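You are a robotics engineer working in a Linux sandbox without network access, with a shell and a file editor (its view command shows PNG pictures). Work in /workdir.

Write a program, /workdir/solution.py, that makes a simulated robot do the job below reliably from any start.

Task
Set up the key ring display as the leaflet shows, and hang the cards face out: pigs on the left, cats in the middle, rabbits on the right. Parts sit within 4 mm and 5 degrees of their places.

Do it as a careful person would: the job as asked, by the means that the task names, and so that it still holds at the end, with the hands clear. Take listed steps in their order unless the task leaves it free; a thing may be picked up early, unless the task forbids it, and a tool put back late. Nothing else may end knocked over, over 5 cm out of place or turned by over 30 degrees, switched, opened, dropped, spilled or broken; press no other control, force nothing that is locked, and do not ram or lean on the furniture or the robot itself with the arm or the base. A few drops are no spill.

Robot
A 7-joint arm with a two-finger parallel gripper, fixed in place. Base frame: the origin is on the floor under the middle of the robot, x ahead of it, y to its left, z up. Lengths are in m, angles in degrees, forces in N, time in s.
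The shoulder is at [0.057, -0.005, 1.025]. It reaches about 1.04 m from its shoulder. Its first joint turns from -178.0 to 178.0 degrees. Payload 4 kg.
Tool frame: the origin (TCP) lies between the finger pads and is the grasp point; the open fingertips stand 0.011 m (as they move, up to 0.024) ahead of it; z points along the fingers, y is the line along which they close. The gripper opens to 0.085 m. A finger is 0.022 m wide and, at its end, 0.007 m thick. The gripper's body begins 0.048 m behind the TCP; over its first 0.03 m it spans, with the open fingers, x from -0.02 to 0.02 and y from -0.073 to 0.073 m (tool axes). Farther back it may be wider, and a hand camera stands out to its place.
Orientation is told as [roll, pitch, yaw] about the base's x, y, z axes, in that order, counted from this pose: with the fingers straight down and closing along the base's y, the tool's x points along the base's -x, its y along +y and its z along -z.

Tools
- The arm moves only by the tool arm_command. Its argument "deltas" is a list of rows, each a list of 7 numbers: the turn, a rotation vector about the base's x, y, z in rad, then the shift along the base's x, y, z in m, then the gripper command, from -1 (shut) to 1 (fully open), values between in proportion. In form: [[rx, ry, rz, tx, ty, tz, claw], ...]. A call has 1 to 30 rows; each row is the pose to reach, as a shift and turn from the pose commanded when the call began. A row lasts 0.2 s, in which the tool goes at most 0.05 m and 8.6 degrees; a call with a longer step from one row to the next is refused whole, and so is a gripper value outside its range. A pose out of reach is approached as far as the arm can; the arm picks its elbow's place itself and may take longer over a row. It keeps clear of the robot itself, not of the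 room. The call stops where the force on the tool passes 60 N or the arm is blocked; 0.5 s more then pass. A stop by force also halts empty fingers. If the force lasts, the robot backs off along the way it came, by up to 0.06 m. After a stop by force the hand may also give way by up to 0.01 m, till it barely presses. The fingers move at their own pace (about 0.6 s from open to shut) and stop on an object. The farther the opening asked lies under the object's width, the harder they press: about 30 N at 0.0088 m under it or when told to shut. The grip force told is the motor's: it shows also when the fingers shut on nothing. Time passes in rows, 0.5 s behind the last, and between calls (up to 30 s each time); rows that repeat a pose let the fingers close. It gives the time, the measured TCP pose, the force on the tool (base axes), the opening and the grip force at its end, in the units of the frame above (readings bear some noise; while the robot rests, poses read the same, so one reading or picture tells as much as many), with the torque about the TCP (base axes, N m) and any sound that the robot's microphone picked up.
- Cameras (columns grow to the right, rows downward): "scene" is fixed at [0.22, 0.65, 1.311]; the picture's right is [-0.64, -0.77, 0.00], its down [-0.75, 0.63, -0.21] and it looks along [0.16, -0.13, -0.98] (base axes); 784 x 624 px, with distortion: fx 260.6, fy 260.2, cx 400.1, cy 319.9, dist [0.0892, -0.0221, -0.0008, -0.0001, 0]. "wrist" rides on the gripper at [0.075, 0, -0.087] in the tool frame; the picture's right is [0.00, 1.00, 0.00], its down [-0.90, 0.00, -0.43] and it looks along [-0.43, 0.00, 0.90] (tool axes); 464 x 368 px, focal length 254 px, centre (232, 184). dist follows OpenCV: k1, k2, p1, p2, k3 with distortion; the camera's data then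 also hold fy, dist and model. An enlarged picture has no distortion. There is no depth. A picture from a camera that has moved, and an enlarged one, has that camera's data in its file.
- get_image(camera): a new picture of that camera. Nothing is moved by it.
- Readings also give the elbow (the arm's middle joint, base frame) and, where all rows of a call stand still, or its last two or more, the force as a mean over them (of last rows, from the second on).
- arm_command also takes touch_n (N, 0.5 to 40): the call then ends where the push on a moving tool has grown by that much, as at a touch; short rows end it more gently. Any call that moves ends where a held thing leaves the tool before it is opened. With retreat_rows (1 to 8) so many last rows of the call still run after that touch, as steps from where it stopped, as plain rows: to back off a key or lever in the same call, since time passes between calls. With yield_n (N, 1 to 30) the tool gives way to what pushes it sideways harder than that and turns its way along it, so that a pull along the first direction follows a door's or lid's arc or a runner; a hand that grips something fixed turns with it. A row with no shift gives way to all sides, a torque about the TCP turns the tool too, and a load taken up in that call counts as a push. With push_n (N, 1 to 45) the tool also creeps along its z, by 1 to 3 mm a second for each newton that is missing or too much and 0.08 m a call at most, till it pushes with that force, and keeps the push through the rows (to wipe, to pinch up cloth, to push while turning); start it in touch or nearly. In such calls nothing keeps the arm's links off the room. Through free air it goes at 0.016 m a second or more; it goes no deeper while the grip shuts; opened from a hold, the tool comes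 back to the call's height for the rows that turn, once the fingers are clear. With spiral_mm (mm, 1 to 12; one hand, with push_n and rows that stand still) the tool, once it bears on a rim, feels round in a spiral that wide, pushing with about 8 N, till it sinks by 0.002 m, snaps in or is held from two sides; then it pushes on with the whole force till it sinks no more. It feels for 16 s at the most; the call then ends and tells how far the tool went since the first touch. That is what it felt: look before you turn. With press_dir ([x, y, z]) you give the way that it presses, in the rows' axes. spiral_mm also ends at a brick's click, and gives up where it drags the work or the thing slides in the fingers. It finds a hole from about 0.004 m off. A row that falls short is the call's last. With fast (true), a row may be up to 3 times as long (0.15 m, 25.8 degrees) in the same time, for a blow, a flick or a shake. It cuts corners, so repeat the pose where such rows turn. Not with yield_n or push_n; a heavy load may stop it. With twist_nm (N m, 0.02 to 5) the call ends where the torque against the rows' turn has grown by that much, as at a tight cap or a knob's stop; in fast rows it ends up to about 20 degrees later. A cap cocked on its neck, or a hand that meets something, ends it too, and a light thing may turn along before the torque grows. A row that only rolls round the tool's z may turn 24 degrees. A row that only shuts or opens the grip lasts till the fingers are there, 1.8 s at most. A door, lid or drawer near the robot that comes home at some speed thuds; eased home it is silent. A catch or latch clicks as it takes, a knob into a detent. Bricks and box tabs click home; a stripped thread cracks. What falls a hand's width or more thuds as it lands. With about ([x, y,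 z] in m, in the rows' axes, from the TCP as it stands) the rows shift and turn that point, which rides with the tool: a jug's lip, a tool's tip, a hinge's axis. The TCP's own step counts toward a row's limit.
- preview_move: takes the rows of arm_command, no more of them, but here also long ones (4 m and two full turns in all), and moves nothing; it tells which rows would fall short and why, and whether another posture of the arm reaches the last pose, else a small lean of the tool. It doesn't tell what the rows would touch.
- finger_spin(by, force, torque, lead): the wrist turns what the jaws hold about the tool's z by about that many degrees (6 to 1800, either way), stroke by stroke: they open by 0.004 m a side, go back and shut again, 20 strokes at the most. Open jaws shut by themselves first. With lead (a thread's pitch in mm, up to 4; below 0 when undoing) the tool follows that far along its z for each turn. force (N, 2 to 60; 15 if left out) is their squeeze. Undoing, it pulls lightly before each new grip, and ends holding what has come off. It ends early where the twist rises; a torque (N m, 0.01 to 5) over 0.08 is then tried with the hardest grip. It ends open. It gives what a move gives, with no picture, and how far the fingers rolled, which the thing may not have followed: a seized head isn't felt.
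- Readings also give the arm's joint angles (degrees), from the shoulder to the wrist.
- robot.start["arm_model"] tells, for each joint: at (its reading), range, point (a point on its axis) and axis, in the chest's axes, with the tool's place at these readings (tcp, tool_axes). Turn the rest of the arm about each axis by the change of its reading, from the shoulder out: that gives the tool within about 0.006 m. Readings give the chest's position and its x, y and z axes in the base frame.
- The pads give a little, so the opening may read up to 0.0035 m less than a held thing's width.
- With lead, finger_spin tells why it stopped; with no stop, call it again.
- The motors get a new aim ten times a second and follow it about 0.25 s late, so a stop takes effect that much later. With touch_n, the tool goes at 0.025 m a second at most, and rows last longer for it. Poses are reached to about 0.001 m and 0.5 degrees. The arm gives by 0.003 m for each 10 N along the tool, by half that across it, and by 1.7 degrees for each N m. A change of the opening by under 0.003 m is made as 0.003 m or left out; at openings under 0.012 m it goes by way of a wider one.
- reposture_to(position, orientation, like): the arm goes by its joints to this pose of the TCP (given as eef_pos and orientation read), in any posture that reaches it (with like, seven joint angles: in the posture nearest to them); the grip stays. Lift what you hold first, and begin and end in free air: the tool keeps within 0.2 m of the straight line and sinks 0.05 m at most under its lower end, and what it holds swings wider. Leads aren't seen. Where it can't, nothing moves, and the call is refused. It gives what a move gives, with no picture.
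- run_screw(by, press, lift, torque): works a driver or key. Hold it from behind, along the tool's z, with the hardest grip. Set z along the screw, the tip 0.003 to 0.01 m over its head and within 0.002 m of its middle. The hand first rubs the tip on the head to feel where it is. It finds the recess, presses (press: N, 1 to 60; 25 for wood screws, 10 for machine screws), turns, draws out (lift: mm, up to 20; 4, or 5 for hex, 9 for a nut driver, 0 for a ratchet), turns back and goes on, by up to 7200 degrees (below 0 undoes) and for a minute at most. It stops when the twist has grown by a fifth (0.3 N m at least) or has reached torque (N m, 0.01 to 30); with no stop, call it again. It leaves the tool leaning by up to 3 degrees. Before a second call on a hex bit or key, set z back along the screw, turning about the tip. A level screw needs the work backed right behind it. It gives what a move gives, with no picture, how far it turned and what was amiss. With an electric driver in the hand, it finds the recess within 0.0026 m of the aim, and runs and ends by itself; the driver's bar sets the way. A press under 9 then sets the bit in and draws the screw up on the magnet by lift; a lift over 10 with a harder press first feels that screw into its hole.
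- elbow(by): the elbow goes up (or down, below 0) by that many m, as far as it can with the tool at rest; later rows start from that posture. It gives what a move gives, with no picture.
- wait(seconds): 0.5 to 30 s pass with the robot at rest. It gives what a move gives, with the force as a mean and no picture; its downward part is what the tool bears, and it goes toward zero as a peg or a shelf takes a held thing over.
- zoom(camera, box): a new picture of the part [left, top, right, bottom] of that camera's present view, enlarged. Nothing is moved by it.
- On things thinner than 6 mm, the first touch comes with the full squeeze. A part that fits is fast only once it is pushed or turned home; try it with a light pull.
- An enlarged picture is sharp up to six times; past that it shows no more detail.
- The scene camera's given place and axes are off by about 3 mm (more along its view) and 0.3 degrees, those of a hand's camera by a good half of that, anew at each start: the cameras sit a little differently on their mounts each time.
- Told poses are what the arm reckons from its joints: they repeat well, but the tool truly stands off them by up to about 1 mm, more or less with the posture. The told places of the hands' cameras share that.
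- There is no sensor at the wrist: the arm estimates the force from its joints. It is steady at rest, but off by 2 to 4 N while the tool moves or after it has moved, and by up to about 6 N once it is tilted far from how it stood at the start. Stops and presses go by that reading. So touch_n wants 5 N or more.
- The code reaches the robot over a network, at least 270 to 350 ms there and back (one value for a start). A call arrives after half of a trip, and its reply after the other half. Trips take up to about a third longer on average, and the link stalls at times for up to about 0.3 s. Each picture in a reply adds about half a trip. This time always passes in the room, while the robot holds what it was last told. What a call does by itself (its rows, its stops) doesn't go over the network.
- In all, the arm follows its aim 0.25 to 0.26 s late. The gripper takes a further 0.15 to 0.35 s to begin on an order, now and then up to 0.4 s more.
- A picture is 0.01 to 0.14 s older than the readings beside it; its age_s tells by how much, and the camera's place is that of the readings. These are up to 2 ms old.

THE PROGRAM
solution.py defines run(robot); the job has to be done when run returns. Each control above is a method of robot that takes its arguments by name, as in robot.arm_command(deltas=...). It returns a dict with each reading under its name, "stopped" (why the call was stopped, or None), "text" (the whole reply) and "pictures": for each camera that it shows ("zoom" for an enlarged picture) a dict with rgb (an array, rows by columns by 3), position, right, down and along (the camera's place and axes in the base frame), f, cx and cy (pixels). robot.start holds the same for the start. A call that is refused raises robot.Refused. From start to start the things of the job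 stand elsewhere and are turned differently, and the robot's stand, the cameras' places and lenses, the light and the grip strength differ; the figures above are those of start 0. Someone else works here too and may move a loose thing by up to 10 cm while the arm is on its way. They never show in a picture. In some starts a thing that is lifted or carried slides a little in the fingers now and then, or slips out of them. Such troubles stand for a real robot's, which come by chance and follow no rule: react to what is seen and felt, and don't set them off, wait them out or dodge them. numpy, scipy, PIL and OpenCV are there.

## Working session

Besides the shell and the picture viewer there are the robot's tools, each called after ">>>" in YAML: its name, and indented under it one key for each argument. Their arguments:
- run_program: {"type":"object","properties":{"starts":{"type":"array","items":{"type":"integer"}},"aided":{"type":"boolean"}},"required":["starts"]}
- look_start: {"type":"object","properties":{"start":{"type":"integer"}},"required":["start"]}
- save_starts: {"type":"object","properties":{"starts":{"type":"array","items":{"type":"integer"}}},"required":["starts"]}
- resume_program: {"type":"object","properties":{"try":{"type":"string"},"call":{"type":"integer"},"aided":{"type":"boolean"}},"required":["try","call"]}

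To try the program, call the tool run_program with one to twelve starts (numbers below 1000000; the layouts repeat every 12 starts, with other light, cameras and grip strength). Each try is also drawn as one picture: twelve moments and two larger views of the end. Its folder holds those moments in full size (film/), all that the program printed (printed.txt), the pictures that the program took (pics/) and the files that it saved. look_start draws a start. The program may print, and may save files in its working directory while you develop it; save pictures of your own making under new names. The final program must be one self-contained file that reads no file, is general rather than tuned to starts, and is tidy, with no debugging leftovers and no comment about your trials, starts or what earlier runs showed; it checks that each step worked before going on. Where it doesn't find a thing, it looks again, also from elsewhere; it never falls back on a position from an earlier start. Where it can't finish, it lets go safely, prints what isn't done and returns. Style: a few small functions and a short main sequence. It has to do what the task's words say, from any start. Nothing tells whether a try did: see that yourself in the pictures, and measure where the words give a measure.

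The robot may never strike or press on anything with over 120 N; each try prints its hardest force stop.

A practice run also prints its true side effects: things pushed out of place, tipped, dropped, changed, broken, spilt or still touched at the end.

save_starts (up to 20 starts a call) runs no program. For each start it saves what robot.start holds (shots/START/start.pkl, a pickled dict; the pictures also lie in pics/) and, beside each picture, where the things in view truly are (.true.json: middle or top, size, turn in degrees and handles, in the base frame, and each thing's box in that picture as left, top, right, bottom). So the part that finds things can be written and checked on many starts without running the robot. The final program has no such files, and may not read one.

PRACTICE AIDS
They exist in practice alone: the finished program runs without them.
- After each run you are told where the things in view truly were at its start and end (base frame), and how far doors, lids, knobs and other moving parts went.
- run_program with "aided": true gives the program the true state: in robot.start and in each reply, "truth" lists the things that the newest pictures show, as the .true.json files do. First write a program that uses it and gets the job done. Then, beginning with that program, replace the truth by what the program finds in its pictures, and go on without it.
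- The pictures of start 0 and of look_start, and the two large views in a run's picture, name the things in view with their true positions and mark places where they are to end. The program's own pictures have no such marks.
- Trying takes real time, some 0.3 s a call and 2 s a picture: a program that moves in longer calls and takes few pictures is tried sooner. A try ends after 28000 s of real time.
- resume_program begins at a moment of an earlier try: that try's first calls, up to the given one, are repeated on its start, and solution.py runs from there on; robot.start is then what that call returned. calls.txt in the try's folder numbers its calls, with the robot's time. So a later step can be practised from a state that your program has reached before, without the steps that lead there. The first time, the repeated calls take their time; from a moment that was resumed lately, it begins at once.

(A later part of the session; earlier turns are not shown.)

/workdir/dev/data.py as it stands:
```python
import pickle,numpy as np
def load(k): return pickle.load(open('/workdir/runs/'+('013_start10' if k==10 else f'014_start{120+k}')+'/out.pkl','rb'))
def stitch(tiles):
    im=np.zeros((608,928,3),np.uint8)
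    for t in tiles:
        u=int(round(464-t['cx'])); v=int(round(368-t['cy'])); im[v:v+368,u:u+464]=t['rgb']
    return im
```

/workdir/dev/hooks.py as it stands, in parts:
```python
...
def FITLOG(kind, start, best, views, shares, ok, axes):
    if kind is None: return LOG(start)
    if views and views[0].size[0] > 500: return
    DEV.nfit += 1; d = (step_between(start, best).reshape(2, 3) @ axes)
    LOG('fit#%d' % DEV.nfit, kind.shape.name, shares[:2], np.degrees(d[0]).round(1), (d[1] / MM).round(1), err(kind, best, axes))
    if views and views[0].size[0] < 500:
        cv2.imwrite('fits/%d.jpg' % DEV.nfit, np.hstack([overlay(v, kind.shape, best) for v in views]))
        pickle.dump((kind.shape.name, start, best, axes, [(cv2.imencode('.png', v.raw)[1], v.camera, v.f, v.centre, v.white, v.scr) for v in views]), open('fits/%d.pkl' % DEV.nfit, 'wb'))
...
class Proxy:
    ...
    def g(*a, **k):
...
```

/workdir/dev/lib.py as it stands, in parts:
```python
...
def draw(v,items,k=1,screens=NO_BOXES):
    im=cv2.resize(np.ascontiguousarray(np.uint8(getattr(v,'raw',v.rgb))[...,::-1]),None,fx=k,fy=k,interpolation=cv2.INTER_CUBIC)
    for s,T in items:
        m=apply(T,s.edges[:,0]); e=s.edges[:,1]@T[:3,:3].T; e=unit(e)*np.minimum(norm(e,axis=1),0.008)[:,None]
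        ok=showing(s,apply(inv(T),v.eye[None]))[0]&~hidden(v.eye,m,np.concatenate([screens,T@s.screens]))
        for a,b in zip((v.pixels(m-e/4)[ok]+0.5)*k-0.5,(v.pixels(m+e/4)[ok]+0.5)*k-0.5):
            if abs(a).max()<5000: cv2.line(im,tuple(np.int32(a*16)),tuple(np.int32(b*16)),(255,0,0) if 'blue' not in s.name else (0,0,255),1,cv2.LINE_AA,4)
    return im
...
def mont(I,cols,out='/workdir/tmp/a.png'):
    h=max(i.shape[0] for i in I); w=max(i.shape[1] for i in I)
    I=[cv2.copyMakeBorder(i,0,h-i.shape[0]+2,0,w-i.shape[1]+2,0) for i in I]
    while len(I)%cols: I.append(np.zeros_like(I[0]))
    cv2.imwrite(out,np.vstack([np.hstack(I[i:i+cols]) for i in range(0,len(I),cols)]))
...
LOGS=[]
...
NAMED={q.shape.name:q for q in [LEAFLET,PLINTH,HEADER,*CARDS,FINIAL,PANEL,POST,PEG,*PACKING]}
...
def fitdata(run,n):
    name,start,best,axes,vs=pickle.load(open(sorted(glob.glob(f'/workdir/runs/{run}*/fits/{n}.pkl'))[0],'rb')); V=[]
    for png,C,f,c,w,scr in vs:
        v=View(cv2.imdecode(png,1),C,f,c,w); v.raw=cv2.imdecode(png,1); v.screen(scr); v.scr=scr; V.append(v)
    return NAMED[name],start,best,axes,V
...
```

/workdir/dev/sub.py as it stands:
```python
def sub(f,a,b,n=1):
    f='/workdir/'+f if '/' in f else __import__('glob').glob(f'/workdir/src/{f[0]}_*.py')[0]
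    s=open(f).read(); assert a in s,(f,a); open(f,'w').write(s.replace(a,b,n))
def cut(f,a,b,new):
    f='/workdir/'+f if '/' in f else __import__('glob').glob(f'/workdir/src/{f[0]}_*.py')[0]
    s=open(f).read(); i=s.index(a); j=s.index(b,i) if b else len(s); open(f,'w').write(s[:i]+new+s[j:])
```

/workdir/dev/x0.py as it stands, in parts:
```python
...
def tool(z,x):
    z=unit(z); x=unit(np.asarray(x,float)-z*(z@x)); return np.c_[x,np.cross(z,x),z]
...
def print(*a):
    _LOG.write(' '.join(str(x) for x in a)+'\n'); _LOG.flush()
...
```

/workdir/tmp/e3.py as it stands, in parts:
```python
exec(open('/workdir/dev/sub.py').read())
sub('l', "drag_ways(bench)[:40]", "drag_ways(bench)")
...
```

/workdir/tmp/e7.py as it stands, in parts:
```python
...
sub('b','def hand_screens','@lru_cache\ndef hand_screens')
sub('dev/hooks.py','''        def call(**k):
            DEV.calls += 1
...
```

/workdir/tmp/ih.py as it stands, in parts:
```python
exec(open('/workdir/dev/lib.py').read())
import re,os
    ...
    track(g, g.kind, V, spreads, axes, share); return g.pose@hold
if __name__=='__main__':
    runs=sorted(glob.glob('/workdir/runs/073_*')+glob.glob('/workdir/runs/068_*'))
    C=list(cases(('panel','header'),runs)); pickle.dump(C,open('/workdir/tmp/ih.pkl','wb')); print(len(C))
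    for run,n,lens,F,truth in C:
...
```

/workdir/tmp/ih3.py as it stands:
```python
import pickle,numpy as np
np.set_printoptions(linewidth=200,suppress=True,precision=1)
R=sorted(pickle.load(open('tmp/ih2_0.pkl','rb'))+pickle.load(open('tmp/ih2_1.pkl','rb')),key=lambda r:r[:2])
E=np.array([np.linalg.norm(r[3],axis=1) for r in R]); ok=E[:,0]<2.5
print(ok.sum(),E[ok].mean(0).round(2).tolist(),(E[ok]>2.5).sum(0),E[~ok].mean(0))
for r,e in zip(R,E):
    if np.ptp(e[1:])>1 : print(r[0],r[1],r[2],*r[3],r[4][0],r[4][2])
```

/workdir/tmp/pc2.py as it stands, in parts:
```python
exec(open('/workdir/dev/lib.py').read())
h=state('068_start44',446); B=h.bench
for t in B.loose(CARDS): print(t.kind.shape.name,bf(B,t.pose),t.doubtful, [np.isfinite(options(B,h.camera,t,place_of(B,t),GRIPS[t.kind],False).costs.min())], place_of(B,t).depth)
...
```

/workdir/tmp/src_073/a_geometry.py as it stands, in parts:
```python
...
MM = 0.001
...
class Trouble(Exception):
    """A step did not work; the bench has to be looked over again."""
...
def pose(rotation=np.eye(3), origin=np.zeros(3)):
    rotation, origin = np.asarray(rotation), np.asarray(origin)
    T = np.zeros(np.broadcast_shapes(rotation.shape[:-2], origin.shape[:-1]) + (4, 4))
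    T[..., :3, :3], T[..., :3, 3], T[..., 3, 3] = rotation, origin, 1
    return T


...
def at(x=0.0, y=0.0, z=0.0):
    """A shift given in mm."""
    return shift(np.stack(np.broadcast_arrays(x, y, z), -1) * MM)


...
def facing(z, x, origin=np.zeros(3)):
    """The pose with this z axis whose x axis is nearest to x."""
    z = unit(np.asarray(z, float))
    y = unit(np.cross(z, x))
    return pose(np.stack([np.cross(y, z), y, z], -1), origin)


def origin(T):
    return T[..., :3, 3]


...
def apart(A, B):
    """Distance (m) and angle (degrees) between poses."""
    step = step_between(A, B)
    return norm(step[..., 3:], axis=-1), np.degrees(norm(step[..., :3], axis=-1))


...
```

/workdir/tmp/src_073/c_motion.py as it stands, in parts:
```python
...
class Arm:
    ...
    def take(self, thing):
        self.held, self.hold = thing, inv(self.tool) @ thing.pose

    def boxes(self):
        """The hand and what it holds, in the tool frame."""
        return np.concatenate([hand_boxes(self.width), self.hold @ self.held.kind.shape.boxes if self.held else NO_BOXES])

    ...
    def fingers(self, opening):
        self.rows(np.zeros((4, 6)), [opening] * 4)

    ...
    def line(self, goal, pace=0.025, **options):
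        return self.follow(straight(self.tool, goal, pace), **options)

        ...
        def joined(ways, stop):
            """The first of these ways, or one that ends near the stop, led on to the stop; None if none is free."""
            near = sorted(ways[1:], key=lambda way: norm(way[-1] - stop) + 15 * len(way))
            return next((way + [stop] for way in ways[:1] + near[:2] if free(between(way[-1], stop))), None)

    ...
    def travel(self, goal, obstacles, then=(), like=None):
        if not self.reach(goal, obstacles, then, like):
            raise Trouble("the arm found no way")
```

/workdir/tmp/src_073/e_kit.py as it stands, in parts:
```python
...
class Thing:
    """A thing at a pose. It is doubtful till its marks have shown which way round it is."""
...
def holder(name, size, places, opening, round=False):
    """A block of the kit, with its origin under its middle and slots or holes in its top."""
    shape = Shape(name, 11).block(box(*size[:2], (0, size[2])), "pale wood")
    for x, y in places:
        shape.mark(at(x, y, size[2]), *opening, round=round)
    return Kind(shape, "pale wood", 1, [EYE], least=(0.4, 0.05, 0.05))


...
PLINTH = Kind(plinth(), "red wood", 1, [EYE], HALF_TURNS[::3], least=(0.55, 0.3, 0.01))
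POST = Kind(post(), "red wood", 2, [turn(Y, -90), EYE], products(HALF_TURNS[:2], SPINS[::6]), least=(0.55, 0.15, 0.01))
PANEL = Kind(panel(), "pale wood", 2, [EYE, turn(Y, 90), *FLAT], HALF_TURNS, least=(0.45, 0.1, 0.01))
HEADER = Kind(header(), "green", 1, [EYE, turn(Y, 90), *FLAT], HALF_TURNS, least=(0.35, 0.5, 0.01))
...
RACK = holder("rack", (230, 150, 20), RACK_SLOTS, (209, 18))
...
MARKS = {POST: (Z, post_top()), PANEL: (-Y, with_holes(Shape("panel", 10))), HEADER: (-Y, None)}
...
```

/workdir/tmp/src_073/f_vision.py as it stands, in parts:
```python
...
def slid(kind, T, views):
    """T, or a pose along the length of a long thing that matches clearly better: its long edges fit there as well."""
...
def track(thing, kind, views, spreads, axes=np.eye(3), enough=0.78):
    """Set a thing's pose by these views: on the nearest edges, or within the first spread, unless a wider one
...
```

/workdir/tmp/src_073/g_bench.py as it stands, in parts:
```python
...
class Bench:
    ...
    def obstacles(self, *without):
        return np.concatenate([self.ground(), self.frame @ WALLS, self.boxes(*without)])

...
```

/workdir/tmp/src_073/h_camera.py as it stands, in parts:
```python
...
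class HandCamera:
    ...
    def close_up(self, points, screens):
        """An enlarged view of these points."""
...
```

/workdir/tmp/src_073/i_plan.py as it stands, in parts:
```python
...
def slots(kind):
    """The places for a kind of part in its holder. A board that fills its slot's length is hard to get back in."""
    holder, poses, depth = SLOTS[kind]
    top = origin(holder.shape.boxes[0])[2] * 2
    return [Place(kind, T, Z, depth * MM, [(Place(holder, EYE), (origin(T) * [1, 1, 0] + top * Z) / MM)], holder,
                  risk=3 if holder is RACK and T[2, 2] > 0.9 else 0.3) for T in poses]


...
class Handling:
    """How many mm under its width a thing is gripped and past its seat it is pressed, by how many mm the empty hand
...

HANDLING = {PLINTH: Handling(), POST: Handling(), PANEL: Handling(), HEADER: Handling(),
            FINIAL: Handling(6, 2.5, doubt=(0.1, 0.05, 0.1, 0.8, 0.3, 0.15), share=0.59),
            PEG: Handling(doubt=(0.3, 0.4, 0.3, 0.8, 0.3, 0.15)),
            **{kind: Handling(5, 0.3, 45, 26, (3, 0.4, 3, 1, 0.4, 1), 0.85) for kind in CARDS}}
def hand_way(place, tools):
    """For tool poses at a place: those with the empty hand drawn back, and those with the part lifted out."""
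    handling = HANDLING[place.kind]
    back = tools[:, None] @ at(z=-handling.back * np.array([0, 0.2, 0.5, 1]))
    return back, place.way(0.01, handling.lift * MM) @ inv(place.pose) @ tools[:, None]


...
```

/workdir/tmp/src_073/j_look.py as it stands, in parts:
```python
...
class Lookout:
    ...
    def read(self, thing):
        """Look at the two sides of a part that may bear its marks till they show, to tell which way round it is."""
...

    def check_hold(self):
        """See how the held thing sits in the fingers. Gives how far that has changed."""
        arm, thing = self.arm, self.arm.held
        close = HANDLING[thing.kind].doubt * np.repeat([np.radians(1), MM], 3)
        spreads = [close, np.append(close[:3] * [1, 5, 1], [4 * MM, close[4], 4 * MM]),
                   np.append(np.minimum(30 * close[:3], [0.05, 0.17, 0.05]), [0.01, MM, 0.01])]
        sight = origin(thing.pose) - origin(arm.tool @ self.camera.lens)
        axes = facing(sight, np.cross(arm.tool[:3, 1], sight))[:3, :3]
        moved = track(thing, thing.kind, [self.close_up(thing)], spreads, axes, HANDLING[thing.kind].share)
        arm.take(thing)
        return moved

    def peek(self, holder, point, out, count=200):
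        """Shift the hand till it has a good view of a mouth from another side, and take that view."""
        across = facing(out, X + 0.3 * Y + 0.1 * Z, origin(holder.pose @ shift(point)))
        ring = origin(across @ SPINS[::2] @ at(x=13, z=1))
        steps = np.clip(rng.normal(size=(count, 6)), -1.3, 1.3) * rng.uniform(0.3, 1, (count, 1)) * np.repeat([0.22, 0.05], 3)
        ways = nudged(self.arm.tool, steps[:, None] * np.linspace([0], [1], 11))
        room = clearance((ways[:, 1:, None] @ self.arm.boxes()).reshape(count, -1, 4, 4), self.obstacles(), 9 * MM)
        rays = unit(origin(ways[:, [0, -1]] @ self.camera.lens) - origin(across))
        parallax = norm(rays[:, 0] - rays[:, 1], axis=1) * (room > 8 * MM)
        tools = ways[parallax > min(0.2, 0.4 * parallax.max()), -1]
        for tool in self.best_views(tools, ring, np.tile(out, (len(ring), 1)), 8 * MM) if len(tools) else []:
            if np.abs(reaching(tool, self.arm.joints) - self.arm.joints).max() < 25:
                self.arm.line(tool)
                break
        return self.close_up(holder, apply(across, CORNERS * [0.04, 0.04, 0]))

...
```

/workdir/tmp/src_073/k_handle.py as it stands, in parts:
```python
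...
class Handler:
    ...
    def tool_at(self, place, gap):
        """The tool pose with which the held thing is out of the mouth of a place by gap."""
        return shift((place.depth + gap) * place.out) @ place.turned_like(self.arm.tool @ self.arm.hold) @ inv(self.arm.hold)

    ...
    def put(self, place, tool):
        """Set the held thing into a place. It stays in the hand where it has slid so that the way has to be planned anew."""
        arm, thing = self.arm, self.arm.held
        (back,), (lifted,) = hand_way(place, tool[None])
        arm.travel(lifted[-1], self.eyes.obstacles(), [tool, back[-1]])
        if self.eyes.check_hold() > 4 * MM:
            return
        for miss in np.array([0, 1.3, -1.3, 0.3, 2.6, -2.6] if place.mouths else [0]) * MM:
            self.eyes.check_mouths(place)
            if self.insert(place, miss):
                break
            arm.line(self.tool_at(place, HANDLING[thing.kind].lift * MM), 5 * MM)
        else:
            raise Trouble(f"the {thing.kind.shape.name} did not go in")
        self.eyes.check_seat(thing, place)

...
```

View /workdir/tmp/a.png

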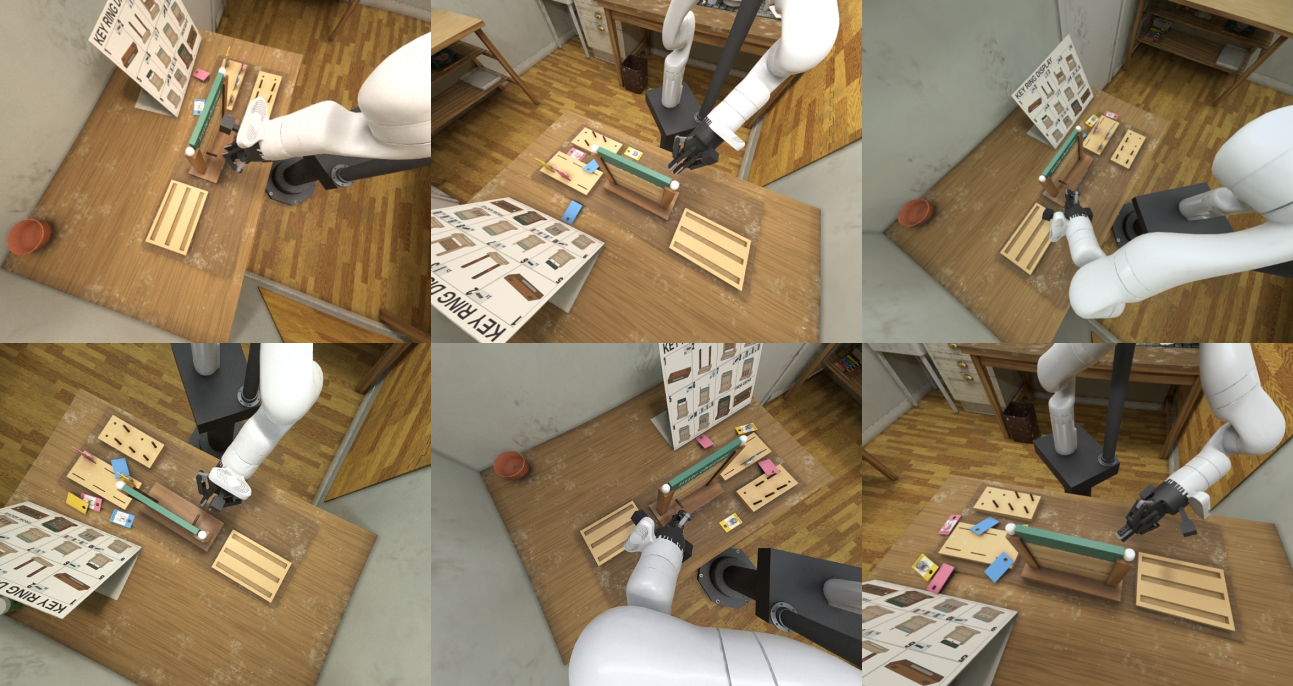

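```bash
cd /workdir && export OMP_NUM_THREADS=1 OPENBLAS_NUM_THREADS=1
cat > tmp/ih2.py <<'E'
exec(open('/workdir/tmp/ih.py').read().split('if __name__')[0])
C=pickle.load(open('/workdir/tmp/ih.pkl','rb'))[int(sys.argv[1])::2]
MV=[]
def new(thing,tool,lens,V,pivot=True,doubt=(0.3,0.4,0.3,1,0.4,1),k=5,t=4,lim=1.2):
    close = doubt * np.repeat([np.radians(1), MM], 3)
    spreads = [close, np.append(close[:3] * [1, k, 1], [t * MM, close[4], t * MM]), np.append(np.minimum(30 * close[:3], [0.05, 0.17, 0.05]), [0.01, MM, 0.01])]
    pads = tool@at(z=12) if pivot else thing.pose; sight = origin(pads) - origin(tool @ lens); axes = facing(sight, np.cross(tool[:3, 1], sight))[:3, :3]
    hold=inv(pads)@thing.pose; g=Thing(replace(thing.kind,shape=joined((thing.kind.shape,hold))),pads)
    m=track(g, g.kind, V, spreads, axes, 0.78); MV.append(round(float(m/MM),1))
    if m>lim*MM:
        g.pose=slid(thing.kind,g.pose@hold,V)@inv(hold)
        track(g, g.kind, V, spreads, axes, 0.92)
    return g.pose@hold
R=[]
for run,n,lens,F,truth in C:
    kind,start,best,axes,V=fitdata(run,n); tool=V[0].camera@inv(lens); out=[(origin(start)-truth)@F[:3,:3]/MM]; sh=[]; MV.clear()
    for f,k in ((old,{}),(new,dict(pivot=False)),(new,dict(k=7,t=2))):
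        LOGS.clear()
        try: T=f(Thing(kind,start),tool,lens,V,**k); out.append((origin(T)-truth)@F[:3,:3]/MM)
        except Trouble: out.append(np.full(3,99.))
        sh.append([float(round(l[1][0],2)) for l in LOGS])
    R.append((run,n,kind.shape.name+str(MV),np.array(out),sh))
pickle.dump(R,open('/workdir/tmp/ih2_%s.pkl'%sys.argv[1],'wb'))
E
(python tmp/ih2.py 0 & python tmp/ih2.py 1; wait); sed -i 's/,r\[4\]\[0\],r\[4\]\[2\])/,r[4][2])/' tmp/ih3.py; python tmp/ih3.py | cut -c5-
```

```text
[1.12, 1.14, 1.27, 1.14] [0 2 2 2] [ 7.6  6.6 10.1  8.5]
start39 104 panel[0.3, 3.6] [-0.5  0.2 -0.6] [-4.1  0.2 -0.8] [-0.7  0.2 -0.7] [-4.2  0.2 -0.8] [0.86, 0.86, 0.86, 0.86, 0.86]
start41 113 panel[11.7, 13.0] [-1.7  0.2  7.2] [-1.6  0.1  0.7] [-21.7   0.7   0.5] [-39.7   1.2  -0.4] [0.72, 0.68, 0.85, 0.79, 0.79, 0.8, 0.81]
start41 116 panel[27.0, 23.2] [-12.8   0.4   2.1] [-5.1  0.4 -1.5] [-26.5   0.1  -5.3] [-24.9   0.7  -4.6] [0.59, 0.62, 0.81, 0.79, 0.86, 0.86, 0.79, 0.73]
start41 122 panel[24.3, 2.5] [-16.7  -1.8  11.1] [-14.3  -2.6   5.3] [-11.9  -2.8   6.5] [-49.4  -2.2   9. ] [0.54, 0.65, 0.64, 0.64, 0.61, 0.62, 0.62, 0.55]
start41 126 panel[2.3, 51.0] [-20.7  -2.6  10.7] [-4.5 -2.7 -1. ] [-14.5  -2.4  -4.4] [-4.9 -2.7 -1.2] [0.51, 0.64, 0.67, 0.75, 0.8, 0.8, 0.8, 0.81]
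start41 132 panel[0.7, 23.4] [-20.7  -2.7   0.2] [-21.   -2.5   0. ] [-21.   -2.5   0. ] [ 2.  -3.2 -1. ] [0.77, 0.76, 0.76, 0.88, 0.88, 0.88, 0.88, 0.88]
start41 144 panel[17.2, 15.5] [-6.7 -2.   0.7] [-5.4 -2.1 -1.1] [-6.1 -2.1 -1.2] [-2.7 -2.2 -0.2] [0.68, 0.69, 0.86, 0.85, 0.85, 0.86, 0.82]
start41 149 panel[9.7, 1.3] [-4.  -3.3  5.2] [-4.8 -2.8 -1.7] [-25.   -2.4  -1.7] [-24.4  -2.4  -1.5] [0.72, 0.79, 0.78, 0.76, 0.84, 0.88]
start41 153 panel[9.5, 1.7] [-2.4 -3.4  4.1] [ 2.6 -2.9 -1.7] [-35.8  -2.9  -1.4] [ 2. -3. -1.] [0.81, 0.81, 0.81, 0.84, 0.89]
start43 96 panel[2.6, 3.0] [-1.2 -0.3  4.8] [-1.2 -0.3  2.5] [-57.7  -0.3  -1.6] [-52.   -0.3   1. ] [0.82, 0.84, 0.84, 0.87, 0.82]
start43 116 panel[1.3, 1.5] [-0.  -0.5  0.2] [ 0.  -0.5  1.1] [-24.   -0.9   1.5] [-1.2 -0.5  0.9] [0.89, 0.89, 0.9, 0.93, 0.92]
start44 83 panel[9.1, 9.7] [-0.4 -0.8  4.5] [ 6.  -0.9 -2.3] [ 7.5 -1.  -2.5] [ 6.9 -1.  -1.5] [0.6, 0.58, 0.86, 0.88, 0.88, 0.9, 0.86]
start44 96 panel[32.9, 34.8] [-4.4 -1.  21.8] [-23.4  -1.8  -3.2] [-1.  -1.6 -1.1] [ 3.6  1.4 -0.6] [0.55, 0.61, 0.65, 0.84, 0.83, 0.83, 0.84, 0.88]
start45 82 panel[1.9, 1.6] [3.  0.4 2.2] [3.  0.3 0.6] [-9.5  0.7  7.1] [-22.8   0.3   0.2] [0.89, 0.8, 0.79, 0.79, 0.78]
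start49 129 panel[1.8, 2.3] [-0.9  0.6  4.2] [-0.9  0.7  2.8] [4.  0.7 0.5] [ 3.9 -2.1  0.9] [0.81, 0.84, 0.84, 0.82, 0.95]
start49 140 panel[0.7, 3.7] [-19.7  -0.7   1.3] [-19.7  -0.7   0.7] [-19.7  -0.7   0.7] [ 2.2 -3.2  0.5] [0.84, 0.9, 0.91, 0.88, 0.95]
start49 142 panel[2.2, 40.4] [-25.6  -0.7   4.1] [-20.8  -0.2  -3.9] [-25.   -0.3   3.4] [-1.2 -3.4 -0.4] [0.6, 0.66, 0.69, 0.95, 0.95]
start49 149 panel[10.2, 41.8] [-24.9  -0.1   3.5] [-11.5  -2.6   0.4] [-25.7  -2.4   1.9] [ 1.2 -2.7  0.1] [0.61, 0.6, 0.76, 0.94, 0.95]
start49 158 panel[0.6, 5.4] [-4.  -2.9  0.7] [-4.  -3.1  0.3] [-4.  -3.1  0.3] [-0.5 -3.1 -1. ] [0.73, 0.73, 0.87, 0.87, 0.87, 0.88, 0.88]
start49 167 panel[0.9, 1.3] [-5.3 -2.8  2.2] [-5.3 -2.8  1.7] [-5.3 -2.8  1.7] [ 3.8 -2.8  0.3] [0.84, 0.86, 0.86, 0.93, 0.95]
start49 170 panel[1.2, 1.6] [-5.3 -3.6  1.1] [-5.3 -3.6  0.5] [-5.3 -3.6  0.5] [-1.3 -3.7 -1.3] [0.86, 0.86, 0.86, 0.93, 0.91]
start49 172 panel[2.1, 2.4] [ 1.   4.  -4.9] [ 2.1  4.5 -4.9] [  2.7   4.7 -18.9] [  3.    4.7 -19.2] [0.8, 0.82, 0.82, 0.82, 0.72]
start49 199 panel[14.8, 2.0] [ 4.7  4.3 -9.5] [  9.8   4.9 -17.7] [  9.6   4.9 -18.6] [ 7.   4.9 -9.5] [0.78, 0.78, 0.8, 0.8, 0.81, 0.64]
```

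```bash
cd /workdir && export OMP_NUM_THREADS=1 OPENBLAS_NUM_THREADS=1 && cat > tmp/ih4.py <<'E'
exec(open('/workdir/dev/lib.py').read())
I=[]
for run,n in (('068_start41',107),('068_start41',113),('068_start41',116),('068_start43',96),('068_start44',83),('068_start44',96),('073_start45',82),('068_start39',104)):
    try: kind,start,best,axes,V=fitdata(run,n)
    except Exception as e: print(run,n,e); continue
    im=draw(V[0],[(kind.shape,start)])[:,90:390]; im=np.ascontiguousarray(im); cv2.putText(im,'%s %d'%(run[-2:],n),(3,14),0,0.5,(0,0,255),2); I.append(im)
mont(I,4)
E
python tmp/ih4.py; grep -E "^(27[4-9]|28[0-9]|29[0-4]) " runs/068_start41/log.txt | cut -c1-150
```

```text
274 746s fit#105 panel [0.87 0.62] [0.1 0 0.2] [0 0.2 0.3] ERR [0.4 1 -1.1]
274 746s put step4 panel[1 99 155] x[1 0 0] z[0 0 1] 
279 754s fit#106 panel [0.9 0.13] [0 0 0] [0 0 -0.5] ERR [0.6 0.1 -0.7]
280 755s fit#107 plinth [0.96 1] [-0.2 0.1 -0.1] [-0.7 0.4 -0.7] ERR [-0.4 0.3 -2.7]
284 760s fit#108 post [0.74 0.5] [0 -0.2 0.5] [0.1 -0.9 0] ERR [0 0.8 -2.8]
284 760s fit#109 post [0.75 0.5] [0 -0.2 0.3] [0.1 -0.9 0] ERR [0 0.8 -2.8]
284 760s fit#110 post [0.74 0.5] [1.8 -0.6 1.1] [1 -1.2 0.8] ERR [0.3 0.9 -2.7]
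284 760s fit#111 post [0.75 0.5] [-2.3 -1.2 -1.7] [-0.5 2.6 -1.5] ERR [0.3 0.9 -3]
288 767s fit#112 post [0.81 0] [0.1 0.2 0.7] [0.7 -0.2 0] ERR [0.7 0 -2.7]
290 769s fit#113 panel [0.66 0] [-0.1 -0.1 0.1] [0 -0.2 1.7] ERR [-1.7 0 5.5]
290 769s fit#114 panel [0.68 0] [0 0.1 0.5] [0 0 1.3] ERR [-1.7 0.3 5.8]
290 769s fit#115 panel [0.91 0.12] [0 -5.1 0.1] [4.4 -0.1 9.6] ERR [-6.6 0.3 0.9]
293 776s fit#116 panel [0.59 0.53] [0 -0.1 0.3] [0 0.2 0.4] ERR [-12.8 0.6 1.7]
293 776s fit#117 panel [0.62 0.53] [0.1 -0.1 0.4] [0 0.2 0] ERR [-12.8 0.6 2.1]
293 776s fit#118 panel [0.66 0.52] [0 -5.7 0.1] [-3.5 0 6.1] ERR [-9.7 0.4 -1.8]
293 776s fit#119 panel [0.84 0.48] [4.6 -8.9 0.8] [15.9 -1.5 -6.9] ERR [-16.3 -1.2 12.3]
293 776s insert 0.0 -> False 
```

View /workdir/tmp/a.png

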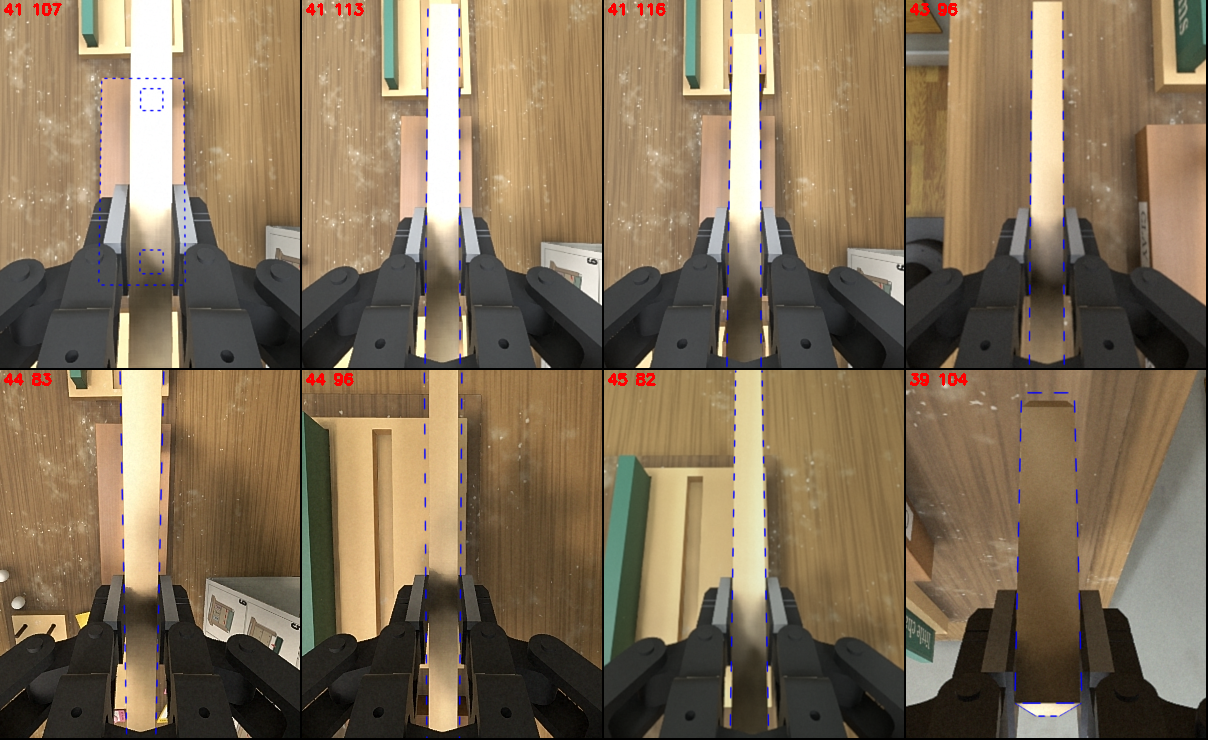

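```bash
cd /workdir && export OMP_NUM_THREADS=1 OPENBLAS_NUM_THREADS=1 && cat > tmp/ih2.py <<'E'
exec(open('/workdir/tmp/ih.py').read().split('if __name__')[0])
C=pickle.load(open('/workdir/tmp/ih.pkl','rb'))[int(sys.argv[1])::2]
MV=[]
def new(thing,tool,lens,V,doubt=(0.3,0.5,0.3,0.5,0.4,1),k=5,t=4,side=0.15,share=0.78,lim=1.2):
    close = doubt * np.repeat([np.radians(1), MM], 3)
    spreads = [close, np.append(close[:3] * [1, k, 1], [max(side*t*MM,close[3]), close[4], t * MM]), np.append(np.minimum(30 * close[:3], [0.01, 0.17, 0.01]), [0.01*side, 0.5*MM, 0.01])]
    pads = tool@at(z=12); sight = -Z; axes = facing(sight, np.cross(tool[:3, 1], sight))[:3, :3]
    hold=inv(pads)@thing.pose; g=Thing(replace(thing.kind,shape=joined((thing.kind.shape,hold))),pads)
    m=track(g, g.kind, V, spreads, axes, share); MV.append(round(float(m/MM),1))
    if m>lim*MM: track(g, g.kind, V, spreads, axes, 0.92)
    return g.pose@hold
R=[]
for run,n,lens,F,truth in C:
    kind,start,best,axes,V=fitdata(run,n); tool=V[0].camera@inv(lens); out=[(origin(start)-truth)@F[:3,:3]/MM]; sh=[]; MV.clear()
    for f,k in ((old,{}),(new,dict()),(new,dict(share=0.88,lim=999))):
        LOGS.clear()
        try: T=f(Thing(kind,start),tool,lens,V,**k); out.append((origin(T)-truth)@F[:3,:3]/MM)
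        except Trouble: out.append(np.full(3,99.))
        sh.append([float(round(l[1][0],2)) for l in LOGS]); MV.append(round(float(apart(T,start)[1]),1))
    R.append((run,n,kind.shape.name+str(MV),np.array(out),sh))
pickle.dump(R,open('/workdir/tmp/ih2_%s.pkl'%sys.argv[1],'wb'))
E
(python tmp/ih2.py 0 & python tmp/ih2.py 1; wait); python tmp/ih3.py | cut -c5-
```

```text
[1.12, 1.14, 1.11, 1.14] [0 2 1 2] [7.6 6.6 6.3 6.2]
start39 103 panel[0.1, 0.6, 0.0, 12.4, 3.1] [-0.2 -0.7 -0.3] [-0.7 -0.8  0.1] [-0.6 -0.8  0.1] [-1.5 -0.9  5.9] [0.83, 0.83, 0.92]
start41 94 panel[0.1, 1.4, 0.3, 8.9, 2.4] [ 1.6 -0.3  3.9] [ 2.  -0.3  2.9] [ 1.6 -0.3  2. ] [ 0.7 -0.2 -0.2] [0.82, 0.82, 0.87, 0.88]
start41 113 panel[3.2, 11.0, 2.5, 11.7, 2.8] [-1.7  0.2  7.2] [-3.1  0.2  1.7] [-0.4  0.1  0.7] [-0.7  0.2  0.9] [0.73, 0.68, 0.89, 0.9]
start41 116 panel[10.8, 23.1, 8.7, 27.5, 10.7] [-12.8   0.4   2.1] [-9.1  0.7 -2. ] [-6.7  0.4 -1.9] [-5.7  0.4 -1.5] [0.59, 0.63, 0.76, 0.78]
start41 122 panel[3.9, 2.7, 0.8, 2.7, 0.7] [-16.7  -1.8  11.1] [-17.9  -1.8   3.1] [-16.5  -2.6   9.1] [-16.6  -2.7   9.9] [0.54, 0.63, 0.68, 0.69]
start41 149 panel[0.2, 1.0, 0.2, 13.7, 3.0] [-4.  -3.3  5.2] [-3.6 -2.8  2.6] [-4.  -2.8  4.5] [-1.2 -2.8 -2.2] [0.78, 0.78, 0.83, 0.92]
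start41 153 panel[1.8, 1.9, 2.8, 11.5, 3.0] [-2.4 -3.4  4.1] [ 2.9 -3.  -0.6] [-0.1 -3.1 -1.3] [ 0.1 -3.1 -1. ] [0.81, 0.82, 0.9, 0.9]
start43 96 panel[0.2, 3.4, 0.9, 8.3, 1.9] [-1.2 -0.3  4.8] [-1.2 -0.3  2.5] [-0.6 -0.3  0.8] [-0.1 -0.3  0.2] [0.83, 0.83, 0.94]
start44 83 panel[1.4, 10.0, 1.7, 9.5, 1.4] [-0.4 -0.8  4.5] [-3.  -0.9 -2.3] [ 0.4 -0.9 -2.3] [-0.8 -0.9 -2.3] [0.59, 0.6, 0.88, 0.9]
start44 96 panel[0.4, 33.0, 5.3, 33.3, 5.3] [-4.4 -1.  21.8] [-4.4 -1.8 21.1] [-0.7 -0.8 -1. ] [ 0.2 -0.6 -0.8] [0.54, 0.62, 0.63, 0.86]
start49 129 panel[0.2, 2.9, 3.8, 12.6, 3.9] [-0.9  0.6  4.2] [-0.9  0.7  2.8] [ 1.8  0.7 -0.2] [ 1.8  0.7 -0.1] [0.82, 0.83, 0.95]
start49 142 panel[10.8, 40.1, 13.4, 40.1, 13.3] [-25.6  -0.7   4.1] [-1.8 -3.4 -0.8] [-14.4  -0.6  -5.6] [-14.9  -0.5  -6.1] [0.6, 0.66, 0.67, 0.85]
start49 149 panel[16.6, 42.2, 15.8, 41.3, 14.1] [-24.9  -0.1   3.5] [-7.6 -2.5  2.7] [-13.1  -0.   -2.3] [-15.    0.   -6.8] [0.62, 0.59, 0.73, 0.83]
start49 160 panel[0.3, 0.7, 0.3, 11.7, 4.1] [-5.1 -3.6  2.4] [-5.1 -3.5  2.6] [-5.  -3.5  2.5] [-2.6 -3.6 -0.5] [0.81, 0.81, 0.87, 0.87]
start49 167 panel[0.2, 1.7, 3.9, 11.8, 4.1] [-5.3 -2.8  2.2] [-5.3 -2.8  1.7] [-1.8 -2.8 -0.6] [-2.5 -2.8 -0.7] [0.85, 0.85, 0.9, 0.91]
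start49 168 panel[0.2, 0.7, 0.3, 10.9, 3.7] [-5.1 -3.3  1.6] [-5.1 -3.3  1.7] [-4.9 -3.3  1.5] [-2.8 -3.3 -1.4] [0.83, 0.83, 0.88, 0.88]
start49 170 panel[0.3, 2.0, 3.5, 10.6, 3.5] [-5.3 -3.6  1.1] [-5.3 -3.6  0.5] [-3.1 -3.7 -1.9] [-3.2 -3.7 -1.9] [0.86, 0.86, 0.94]
start49 171 panel[0.3, 1.5, 3.3, 9.4, 3.3] [-5.  -3.5  1.1] [-5.  -3.6  0.8] [-2.9 -3.6 -1.2] [-3.  -3.6 -1.2] [0.85, 0.85, 0.94]
start49 178 panel[0.5, 1.1, 0.5, 14.6, 3.2] [ 2.4  4.9 -5.7] [ 2.6  4.6 -5.8] [ 2.7  4.6 -5.9] [  4.3   4.7 -16. ] [0.81, 0.82, 0.82, 0.89]
start49 184 panel[0.3, 2.0, 4.3, 1.8, 0.5] [ 2.5  4.7 -5.2] [ 3.   4.7 -5.3] [  6.1   4.8 -13.8] [ 3.1  4.7 -5.6] [0.82, 0.83, 0.82, 0.85]
start49 199 panel[3.2, 1.9, 3.4, 15.8, 3.6] [ 4.7  4.3 -9.5] [  9.8   4.9 -17.1] [  8.4   4.9 -19.4] [  8.2   4.8 -19.1] [0.78, 0.78, 0.85, 0.81]
start56 84 panel[0.2, 0.7, 0.2, 0.7, 0.2] [0.5 0.2 0.7] [ 4.7  0.3 -1.1] [0.5 0.3 0.2] [0.5 0.3 0.2] [0.77, 0.77, 0.78, 0.79]
```

```bash
cd /workdir && export OMP_NUM_THREADS=1 OPENBLAS_NUM_THREADS=1 && cat > tmp/e.py <<'E'
exec(open('/workdir/dev/sub.py').read())
cut('j','    def check_hold(self):','    def peek(','''    def check_hold(self):
        """See how the held thing sits in the fingers. A board shows little more than its top edge, and is taken to
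        have sunk and turned about the pads only. Gives how far it has moved."""
        arm, thing, handling = self.arm, self.arm.held, HANDLING[self.arm.held.kind]
        close = handling.doubt * np.repeat([np.radians(1), MM], 3)
        wider = np.array([np.append(close[:3] * [1, 5, 1], [4 * MM, close[4], 4 * MM]),
                          np.append(np.minimum(30 * close[:3], [0.05, 0.17, 0.05]), [0.01, MM, 0.01])])
        pivot, way = thing.pose, origin(thing.pose) - origin(arm.tool @ self.camera.lens)
        if thing.kind in (PANEL, HEADER):
            pivot, way, wider = arm.tool @ at(z=12), -Z, wider * [0.3, 1, 0.3, 0.15, 0.7, 1]
        hold, axes = inv(pivot) @ thing.pose, facing(way, np.cross(arm.tool[:3, 1], way))[:3, :3]
        hinged = Thing(replace(thing.kind, shape=joined((thing.kind.shape, hold))), pivot)
        moved = track(hinged, hinged.kind, [self.close_up(thing)], [close, *wider], axes, handling.share)
        thing.pose = hinged.pose @ hold
        arm.take(thing)
        return moved

''')
sub('i','HANDLING = {PLINTH: Handling(), POST: Handling(), PANEL: Handling(), HEADER: Handling(),','HANDLING = {PLINTH: Handling(), POST: Handling(),\n            **dict.fromkeys((PANEL, HEADER), Handling(doubt=(0.3, 0.5, 0.3, 0.5, 0.4, 1), share=0.88)),')
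sub('i','''    """The places for a kind of part in its holder. A board that fills its slot's length is hard to get back in."""''','''    """The places for a kind of part in its holder. A board is hard to get back in, or else stands there on end."""''')
sub('i','risk=3 if holder is RACK and T[2, 2] > 0.9 else 0.3)','risk=0.3 if holder is not RACK else 3 if T[2, 2] > 0.9 else 1.5)')
sub('k','''        arm, thing = self.arm, self.arm.held
        (back,), (lifted,) = hand_way(place, tool[None])
        arm.travel(lifted[-1], self.eyes.obstacles(), [tool, back[-1]])''','''        arm, thing, hold = self.arm, self.arm.held, self.arm.hold
        (back,), (lifted,) = hand_way(place, tool[None])
        arm.travel(lifted[-1], self.eyes.obstacles(), [tool, back[-1]])''')
sub('k','''            arm.line(self.tool_at(place, HANDLING[thing.kind].lift * MM), 5 * MM)
''','''            arm.line(self.tool_at(place, HANDLING[thing.kind].lift * MM), 5 * MM)
            if thing.kind in MARKS and apart(arm.hold, hold)[1] > 7:
                raise Trouble(f"the {thing.kind.shape.name} has turned in the fingers")
''')
sub('dev/hooks.py','''    if views and views[0].size[0] > 500: return
''','''    if views and views[0].size[0] > 500: return
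    if kind.shape.name in ('panel', 'header') and len(kind.shape.boxes) == 1:
        o = NAMED[kind.shape.name]; h = kind.shape.boxes[0] @ inv(o.shape.boxes[0]); start, best, kind = start @ h, best @ h, o
''')
E
python tmp/e.py; cat > tmp/lp.py <<'E'
exec(open('/workdir/dev/lib.py').read())
print(len(PANEL.shape.boxes),len(HEADER.shape.boxes))
run='073_start49'; print(sorted(int(f.split('/')[-1][:-4]) for f in glob.glob(f'/workdir/runs/{run}/state/*')))
E
python tmp/lp.py; grep -v "fit#" runs/073_start49/log.txt | tail -42 | cut -c1-170
```

```text
1 1
[59, 61, 73, 100, 113, 133, 148, 162, 174, 192, 202, 226, 238, 338, 424, 426, 431, 444, 485, 515, 526, 547, 562, 574, 577, 670]
469 836s arm_command 4 F [-1.7 -1.4 0.7] w84.5 STOP in row 4: the force on the tool chan 
469 836s release left 1.3
470 840s insert 1.3 -> True 
471 841s read panel[-238 20 110] x[0 0 1] z[1 0 0]
485 863s examine panel[-239 19 110] x[0 0 1] z[1 0 0] -> GONE ERR [-0.1 1.3 0.6]
485 863s TROUBLE Trouble('the panel has been moved') ['carry_out', 'fetch', 'bring', 'read', 'sight']
485 863s look_over
511 891s recall 
511 905s inspect panel[-238 18 110] x[0 0 1] z[1 0 0] 
515 915s missing [] undone [4, 5, 6, 7, 8, 9, 10, 11, 12, 13, 14, 15, 16, 17, 18, 19]
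515 915s carry_out step4 panel
515 916s pick panel[-238 19 109] x[0 0 1] z[1 0 0] grip15@[79 0 19] z[-0.9 0 -0.5] x[0.5 0 -0.9] 
524 930s grasp -> True w15.2 g32
526 934s put rest panel[-125 -130 42] x[1 0 0] z[0 0 1] 
533 957s arm_command 7 F [-1.4 -0.6 -1.6] w15.2 STOP in row 7: the force on the tool chan 
534 960s arm_command 4 F [-0.6 0 -1.3] w15.2 STOP in row 4: the force on the tool chan 
534 960s release left 1.1
535 962s insert 0.0 -> True 
535 962s inspect panel[-125 -130 42] x[1 0 0] z[0 0 1] 
545 984s examine panel[-137 -152 10] x[1 0 0] z[0 -0.1 1] -> panel[-123 -131 44] x[-1 0 0] z[0 0 -1] ERR [0.1 0.3 1.4]
545 984s read panel[-123 -131 44] x[-1 0 0] z[0 0 -1]
547 987s pick panel[-122 -130 44] x[-1 0 0] z[0 0 -1] grip15@[-78 0 -20] z[1 0 0.3] x[0.3 0 -1] 
560 1005s examine panel[-127 -130 37] x[-1 0 0] z[0 0 -1] -> panel[-122 -130 43] x[-1 0 0] z[0 0 -1] ERR [1.1 1.1 0.5]
560 1005s read panel[-122 -130 43] x[-1 0 0] z[0 0 -1]
562 1009s pick panel[-123 -130 44] x[-1 0 0] z[0 0 -1] grip15@[-79 0 -19] z[0.9 0 0.5] x[-0.5 0 0.9] 
572 1024s grasp -> True w15.2 g38
574 1028s put slot panel[-239 19 108] x[0 0 -1] z[-1 0 0] 
577 1039s reposture_to 0 F [-2.1 0.5 -0.5] w4.8 STOP thing left the tool; the commanded 
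577 1039s TROUBLE Slipped('a thing slipped out of the fingers') ['carry_out', 'fetch', 'bring', 'put', 'travel', 'reach', '<genexpr>', 'reposture', 'note']
577 1039s look_over
605 1097s recall 
611 1134s examine panel[283 -98 31] x[1 0 0] z[0 -1 0] -> GONE ERR [281.4 -108.6 -41.6]
611 1139s rummage 
629 1165s examine panel[289 59 25] x[-1 0 0] z[0 1 0] -> GONE ERR [287.8 48.4 -47.7]
637 1179s examine panel[194 -152 29] x[1 0 0] z[0 0 -1] -> GONE ERR [193 -162.6 -43.3]
641 1188s examine panel[292 -81 19] x[-1 0 0] z[0 1 0] -> GONE ERR [290.5 -91.5 -53.9]
658 1212s examine panel[48 171 77] x[0.1 0 -1] z[1 0 0.1] -> GONE ERR [47.1 160.5 4.3]
670 1231s examine panel[-210 156 61] x[1 0 0] z[0 0 -1] -> GONE ERR [-57.3 219.5 -26.5]
670 1232s missing ['panel'] undone [4, 5, 6, 7, 8, 9, 10, 11, 12, 13, 14, 15, 16, 17, 18, 19]
670 1232s carry_out step4 panel
670 1232s TROUBLE Trouble('a panel is not to be seen') ['carry_out', 'fetch']
670 1232s END t 1346.9
```

```bash
cd /workdir && export OMP_NUM_THREADS=1 OPENBLAS_NUM_THREADS=1 && awk '$1>=471 && $1<=566' runs/073_start49/log.txt | grep "fit#" | cut -c1-110
```

```text
471 841s fit#238 panel [0.67 0] [0 -0.1 -0.4] [0.6 0 0.8] ERR [0 3 -1]
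471 841s fit#239 panel [0.59 0.6] [-0.1 0 -0.3] [0.6 -0.1 1.3] ERR [0.1 2.9 -0.5]
471 841s fit#240 panel [0.82 1] [-0.7 -0.7 -2.5] [-2.6 -0.9 1.4] ERR [0 3 0]
471 841s fit#241 panel [0.62 0.41] [4.3 -0.8 -9.3] [-10.9 8.4 2.1] ERR [-0.6 2.8 -0.6]
474 844s fit#242 panel [0.76 1] [0.2 -0.1 1] [0 0.2 0.2] ERR [-0.1 3.1 0.3]
474 844s fit#243 panel [0.76 1] [0.2 -0.1 1] [0 0.2 0.3] ERR [-0.1 3.1 0.3]
474 844s fit#244 panel [0.76 1] [0.3 -3.5 0.4] [-4.8 3.4 0.3] ERR [-0.1 3.1 0.4]
474 844s fit#245 panel [0.76 1] [-7.1 -6.3 4.5] [-4.6 10.3 6.4] ERR [-0.1 3.1 0.4]
478 851s fit#246 panel [0.46 1] [0.2 -0.2 0.4] [-0.6 -0.5 0.3] ERR [-0.1 2.3 0.6]
478 851s fit#247 panel [0.5 1] [0 0.1 1.9] [-1.3 -1.2 0.3] ERR [-0.1 1.3 0.6]
478 851s fit#248 panel [0.49 1] [1.2 -2.8 1.4] [-0.7 -6.8 -0.7] ERR [-0.2 1.3 0.6]
478 851s fit#249 panel [0.49 1] [-1.8 -4.4 2.5] [8.7 -0.7 -4.4] ERR [-0.2 1.3 0.6]
485 862s fit#250 panel [0.71 1] [-0.1 0 -0.8] [-0.1 -0.3 0.2] ERR [1.1 1.8 0]
485 863s fit#251 panel [0.71 1] [0 0.3 -0.6] [-0.7 -0.7 0.3] ERR [1.1 1.7 0]
485 863s fit#252 panel [0.7 1] [0.5 -0.3 0.5] [0.4 1.1 -0.1] ERR [0.6 2.9 0]
485 863s fit#253 panel [0.77 1] [0.1 -0.2 -0.5] [1.2 0.4 -0.3] ERR [1.7 2.9 -0.2]
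485 863s fit#254 panel [0.7 1] [0.5 -0.3 0.4] [0.5 1.1 -0.1] ERR [0.6 2.8 0]
485 863s fit#255 panel [0.78 1] [0.1 -0.2 -0.5] [1.2 0.4 -0.3] ERR [1.7 2.9 -0.2]
515 915s fit#256 panel [0.82 1] [0.1 -0.2 -0.6] [0.5 0.5 -1.3] ERR [0.8 2.9 -0.9]
519 923s fit#257 panel [0.3 1] [0 0 0.1] [-0.6 0 0.2] ERR [0.3 2.5 -0.7]
519 923s fit#258 panel [0.75 1] [0.1 0 0.6] [-2.1 -1.2 0.1] ERR [0.2 0.6 -0.8]
519 923s fit#259 panel [0.68 1] [-4.1 0.1 -0.4] [-2.6 -11 6.7] ERR [7.4 -6 4]
519 923s fit#260 panel [0.69 1] [-5.7 -6.6 -6.1] [2.1 1 1.3] ERR [5.2 0.5 4.3]
521 925s fit#261 panel [0.71 0.9] [0.1 0 -0.1] [0 0 -0.2] ERR [0.2 0.6 -0.9]
521 925s fit#262 panel [0.71 0.9] [0.1 0 -0.1] [0 0 -0.2] ERR [0.2 0.6 -0.9]
521 925s fit#263 panel [0.72 0.9] [0.3 0.7 0.5] [-0.2 0.7 -0.5] ERR [-0.1 0.8 -1.1]
521 925s fit#264 panel [0.72 0.9] [0.5 2.8 3.3] [-6.3 3.2 -0.5] ERR [-1.4 -0.6 -1.5]
526 933s fit#265 panel [0.67 0.8] [-0.1 0 0.1] [0 -0.1 -1] ERR [0.5 -0.6 -0.4]
526 933s fit#266 panel [0.88 0.8] [-0.1 -0.2 0.2] [0.5 0 0.7] ERR [-0.1 -0.6 -2]
531 951s fit#267 panel [0.79 0] [0 0 0] [-0.1 0 0.2] ERR [-2.4 1.4 -0.4]
531 951s fit#268 panel [0.79 0] [0 0 0] [-0.1 0 0.2] ERR [-2.4 1.4 -0.4]
539 967s fit#269 panel [0.55 1] [-0.8 0.6 0] [-0.8 -1.3 -1.5] ERR [-1.6 -0.6 -2.4]
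539 967s fit#270 panel [0.4 1] [0.2 0 0.9] [-1.2 -1.1 -0.4] ERR [-2 -0.7 -1.2]
539 967s fit#271 panel [0.56 1] [-1.9 -5.9 -1.1] [-17.9 -10 -32.7] ERR [-4 -17.1 -26.8]
539 967s fit#272 panel [0.71 1] [4.1 -6.8 -2.4] [-44.6 -5.2 -7.3] ERR [-14.2 -20.7 -32.7]
545 984s fit#273 panel [0.52 0.83] [130.6 123.7 2.9] [0.2 -0.1 0.7] ERR [0.5 -0.3 0.2]
545 984s fit#274 panel [0.58 0.85] [-131.7 -121.8 1.1] [-0.2 -0.9 2.3] ERR [0.1 0.3 1.4]
545 984s fit#275 panel [0.68 1] [0.8 -1.2 -0.5] [-1.1 -0.2 -1.7] ERR [-0.1 -1.2 -1.6]
545 984s fit#276 panel [0.58 0.34] [-0.5 0.9 0] [1.1 0.4 0.7] ERR [1 0.8 0.9]
545 984s fit#277 panel [0.7 1] [0.5 -0.5 0.1] [0 0.6 0.7] ERR [-0.4 0.7 2.1]
545 984s fit#278 panel [0.66 0.34] [-0.3 0.3 -0.4] [1.4 0.5 -0.5] ERR [0.7 1.7 0.9]
547 986s fit#279 panel [0.62 1] [0 0.3 0.2] [1.2 -0.3 -0.6] ERR [1.1 0.9 0.8]
547 986s fit#280 panel [0.62 1] [0 0.3 0.3] [1.2 -0.5 -0.5] ERR [1.2 0.9 1]
547 987s fit#281 panel [0.62 1] [-0.3 -1.5 -2.8] [2.9 -0.3 -1.9] ERR [1.1 1.1 0.7]
547 987s fit#282 panel [0.62 1] [-1.6 9.2 -1.7] [1.1 6.9 -7.7] ERR [1.2 1.1 0.7]
553 994s fit#283 panel [0.67 1] [-0.7 -0.7 -0.1] [0.1 -0.3 -1.3] ERR [1.4 0.8 -0.5]
553 994s fit#284 panel [0.69 1] [0.2 0.2 -0.1] [3 -3.5 -2] ERR [5.7 0.7 -1.2]
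553 994s fit#285 panel [0.8 1] [-0.2 -0.4 -3] [-4.1 5 -5.8] ERR [-3.9 0.6 -6]
553 995s fit#286 panel [0.81 1] [2 4.5 -3.7] [4.2 5.4 -9] ERR [-3.9 0.5 -6]
560 1004s fit#287 panel [0.56 0.89] [-0.5 -0.3 -0.5] [-0.5 -0.2 0.7] ERR [1.1 1.1 0.5]
560 1005s fit#288 panel [0.56 0.89] [0.3 -1.1 -1.3] [-2.2 -1.4 1.9] ERR [1.1 1.7 0.1]
560 1005s fit#289 panel [0.65 0.51] [-0.3 0.2 -0.5] [-0.1 0.9 0] ERR [0.4 1.6 0.4]
560 1005s fit#290 panel [0.58 1] [0 0.6 -0.2] [-0.1 -0.3 -0.2] ERR [1.2 0.8 0.2]
560 1005s fit#291 panel [0.65 0.51] [-0.1 0.2 -0.6] [-0.5 0.4 0.2] ERR [0.5 1.7 0.3]
560 1005s fit#292 panel [0.56 1] [-0.1 0.3 -0.7] [-0.1 -0.5 -0.5] ERR [1.4 1.3 -0.4]
562 1008s fit#293 panel [0.59 1] [-0.3 0.3 -0.2] [-0.4 0.6 0.4] ERR [0.4 1.3 0.9]
562 1008s fit#294 panel [0.55 1] [-0.3 0.5 -0.3] [-0.3 0.7 0.2] ERR [0.4 1.3 0.6]
562 1008s fit#295 panel [0.55 1] [-1.8 2.3 0.1] [-1.3 0.6 -2.5] ERR [0.6 2 0.1]
562 1009s fit#296 panel [0.54 1] [-1.7 0.7 1.7] [1.5 -18.1 -0.5] ERR [0.5 2.4 -0.2]
```

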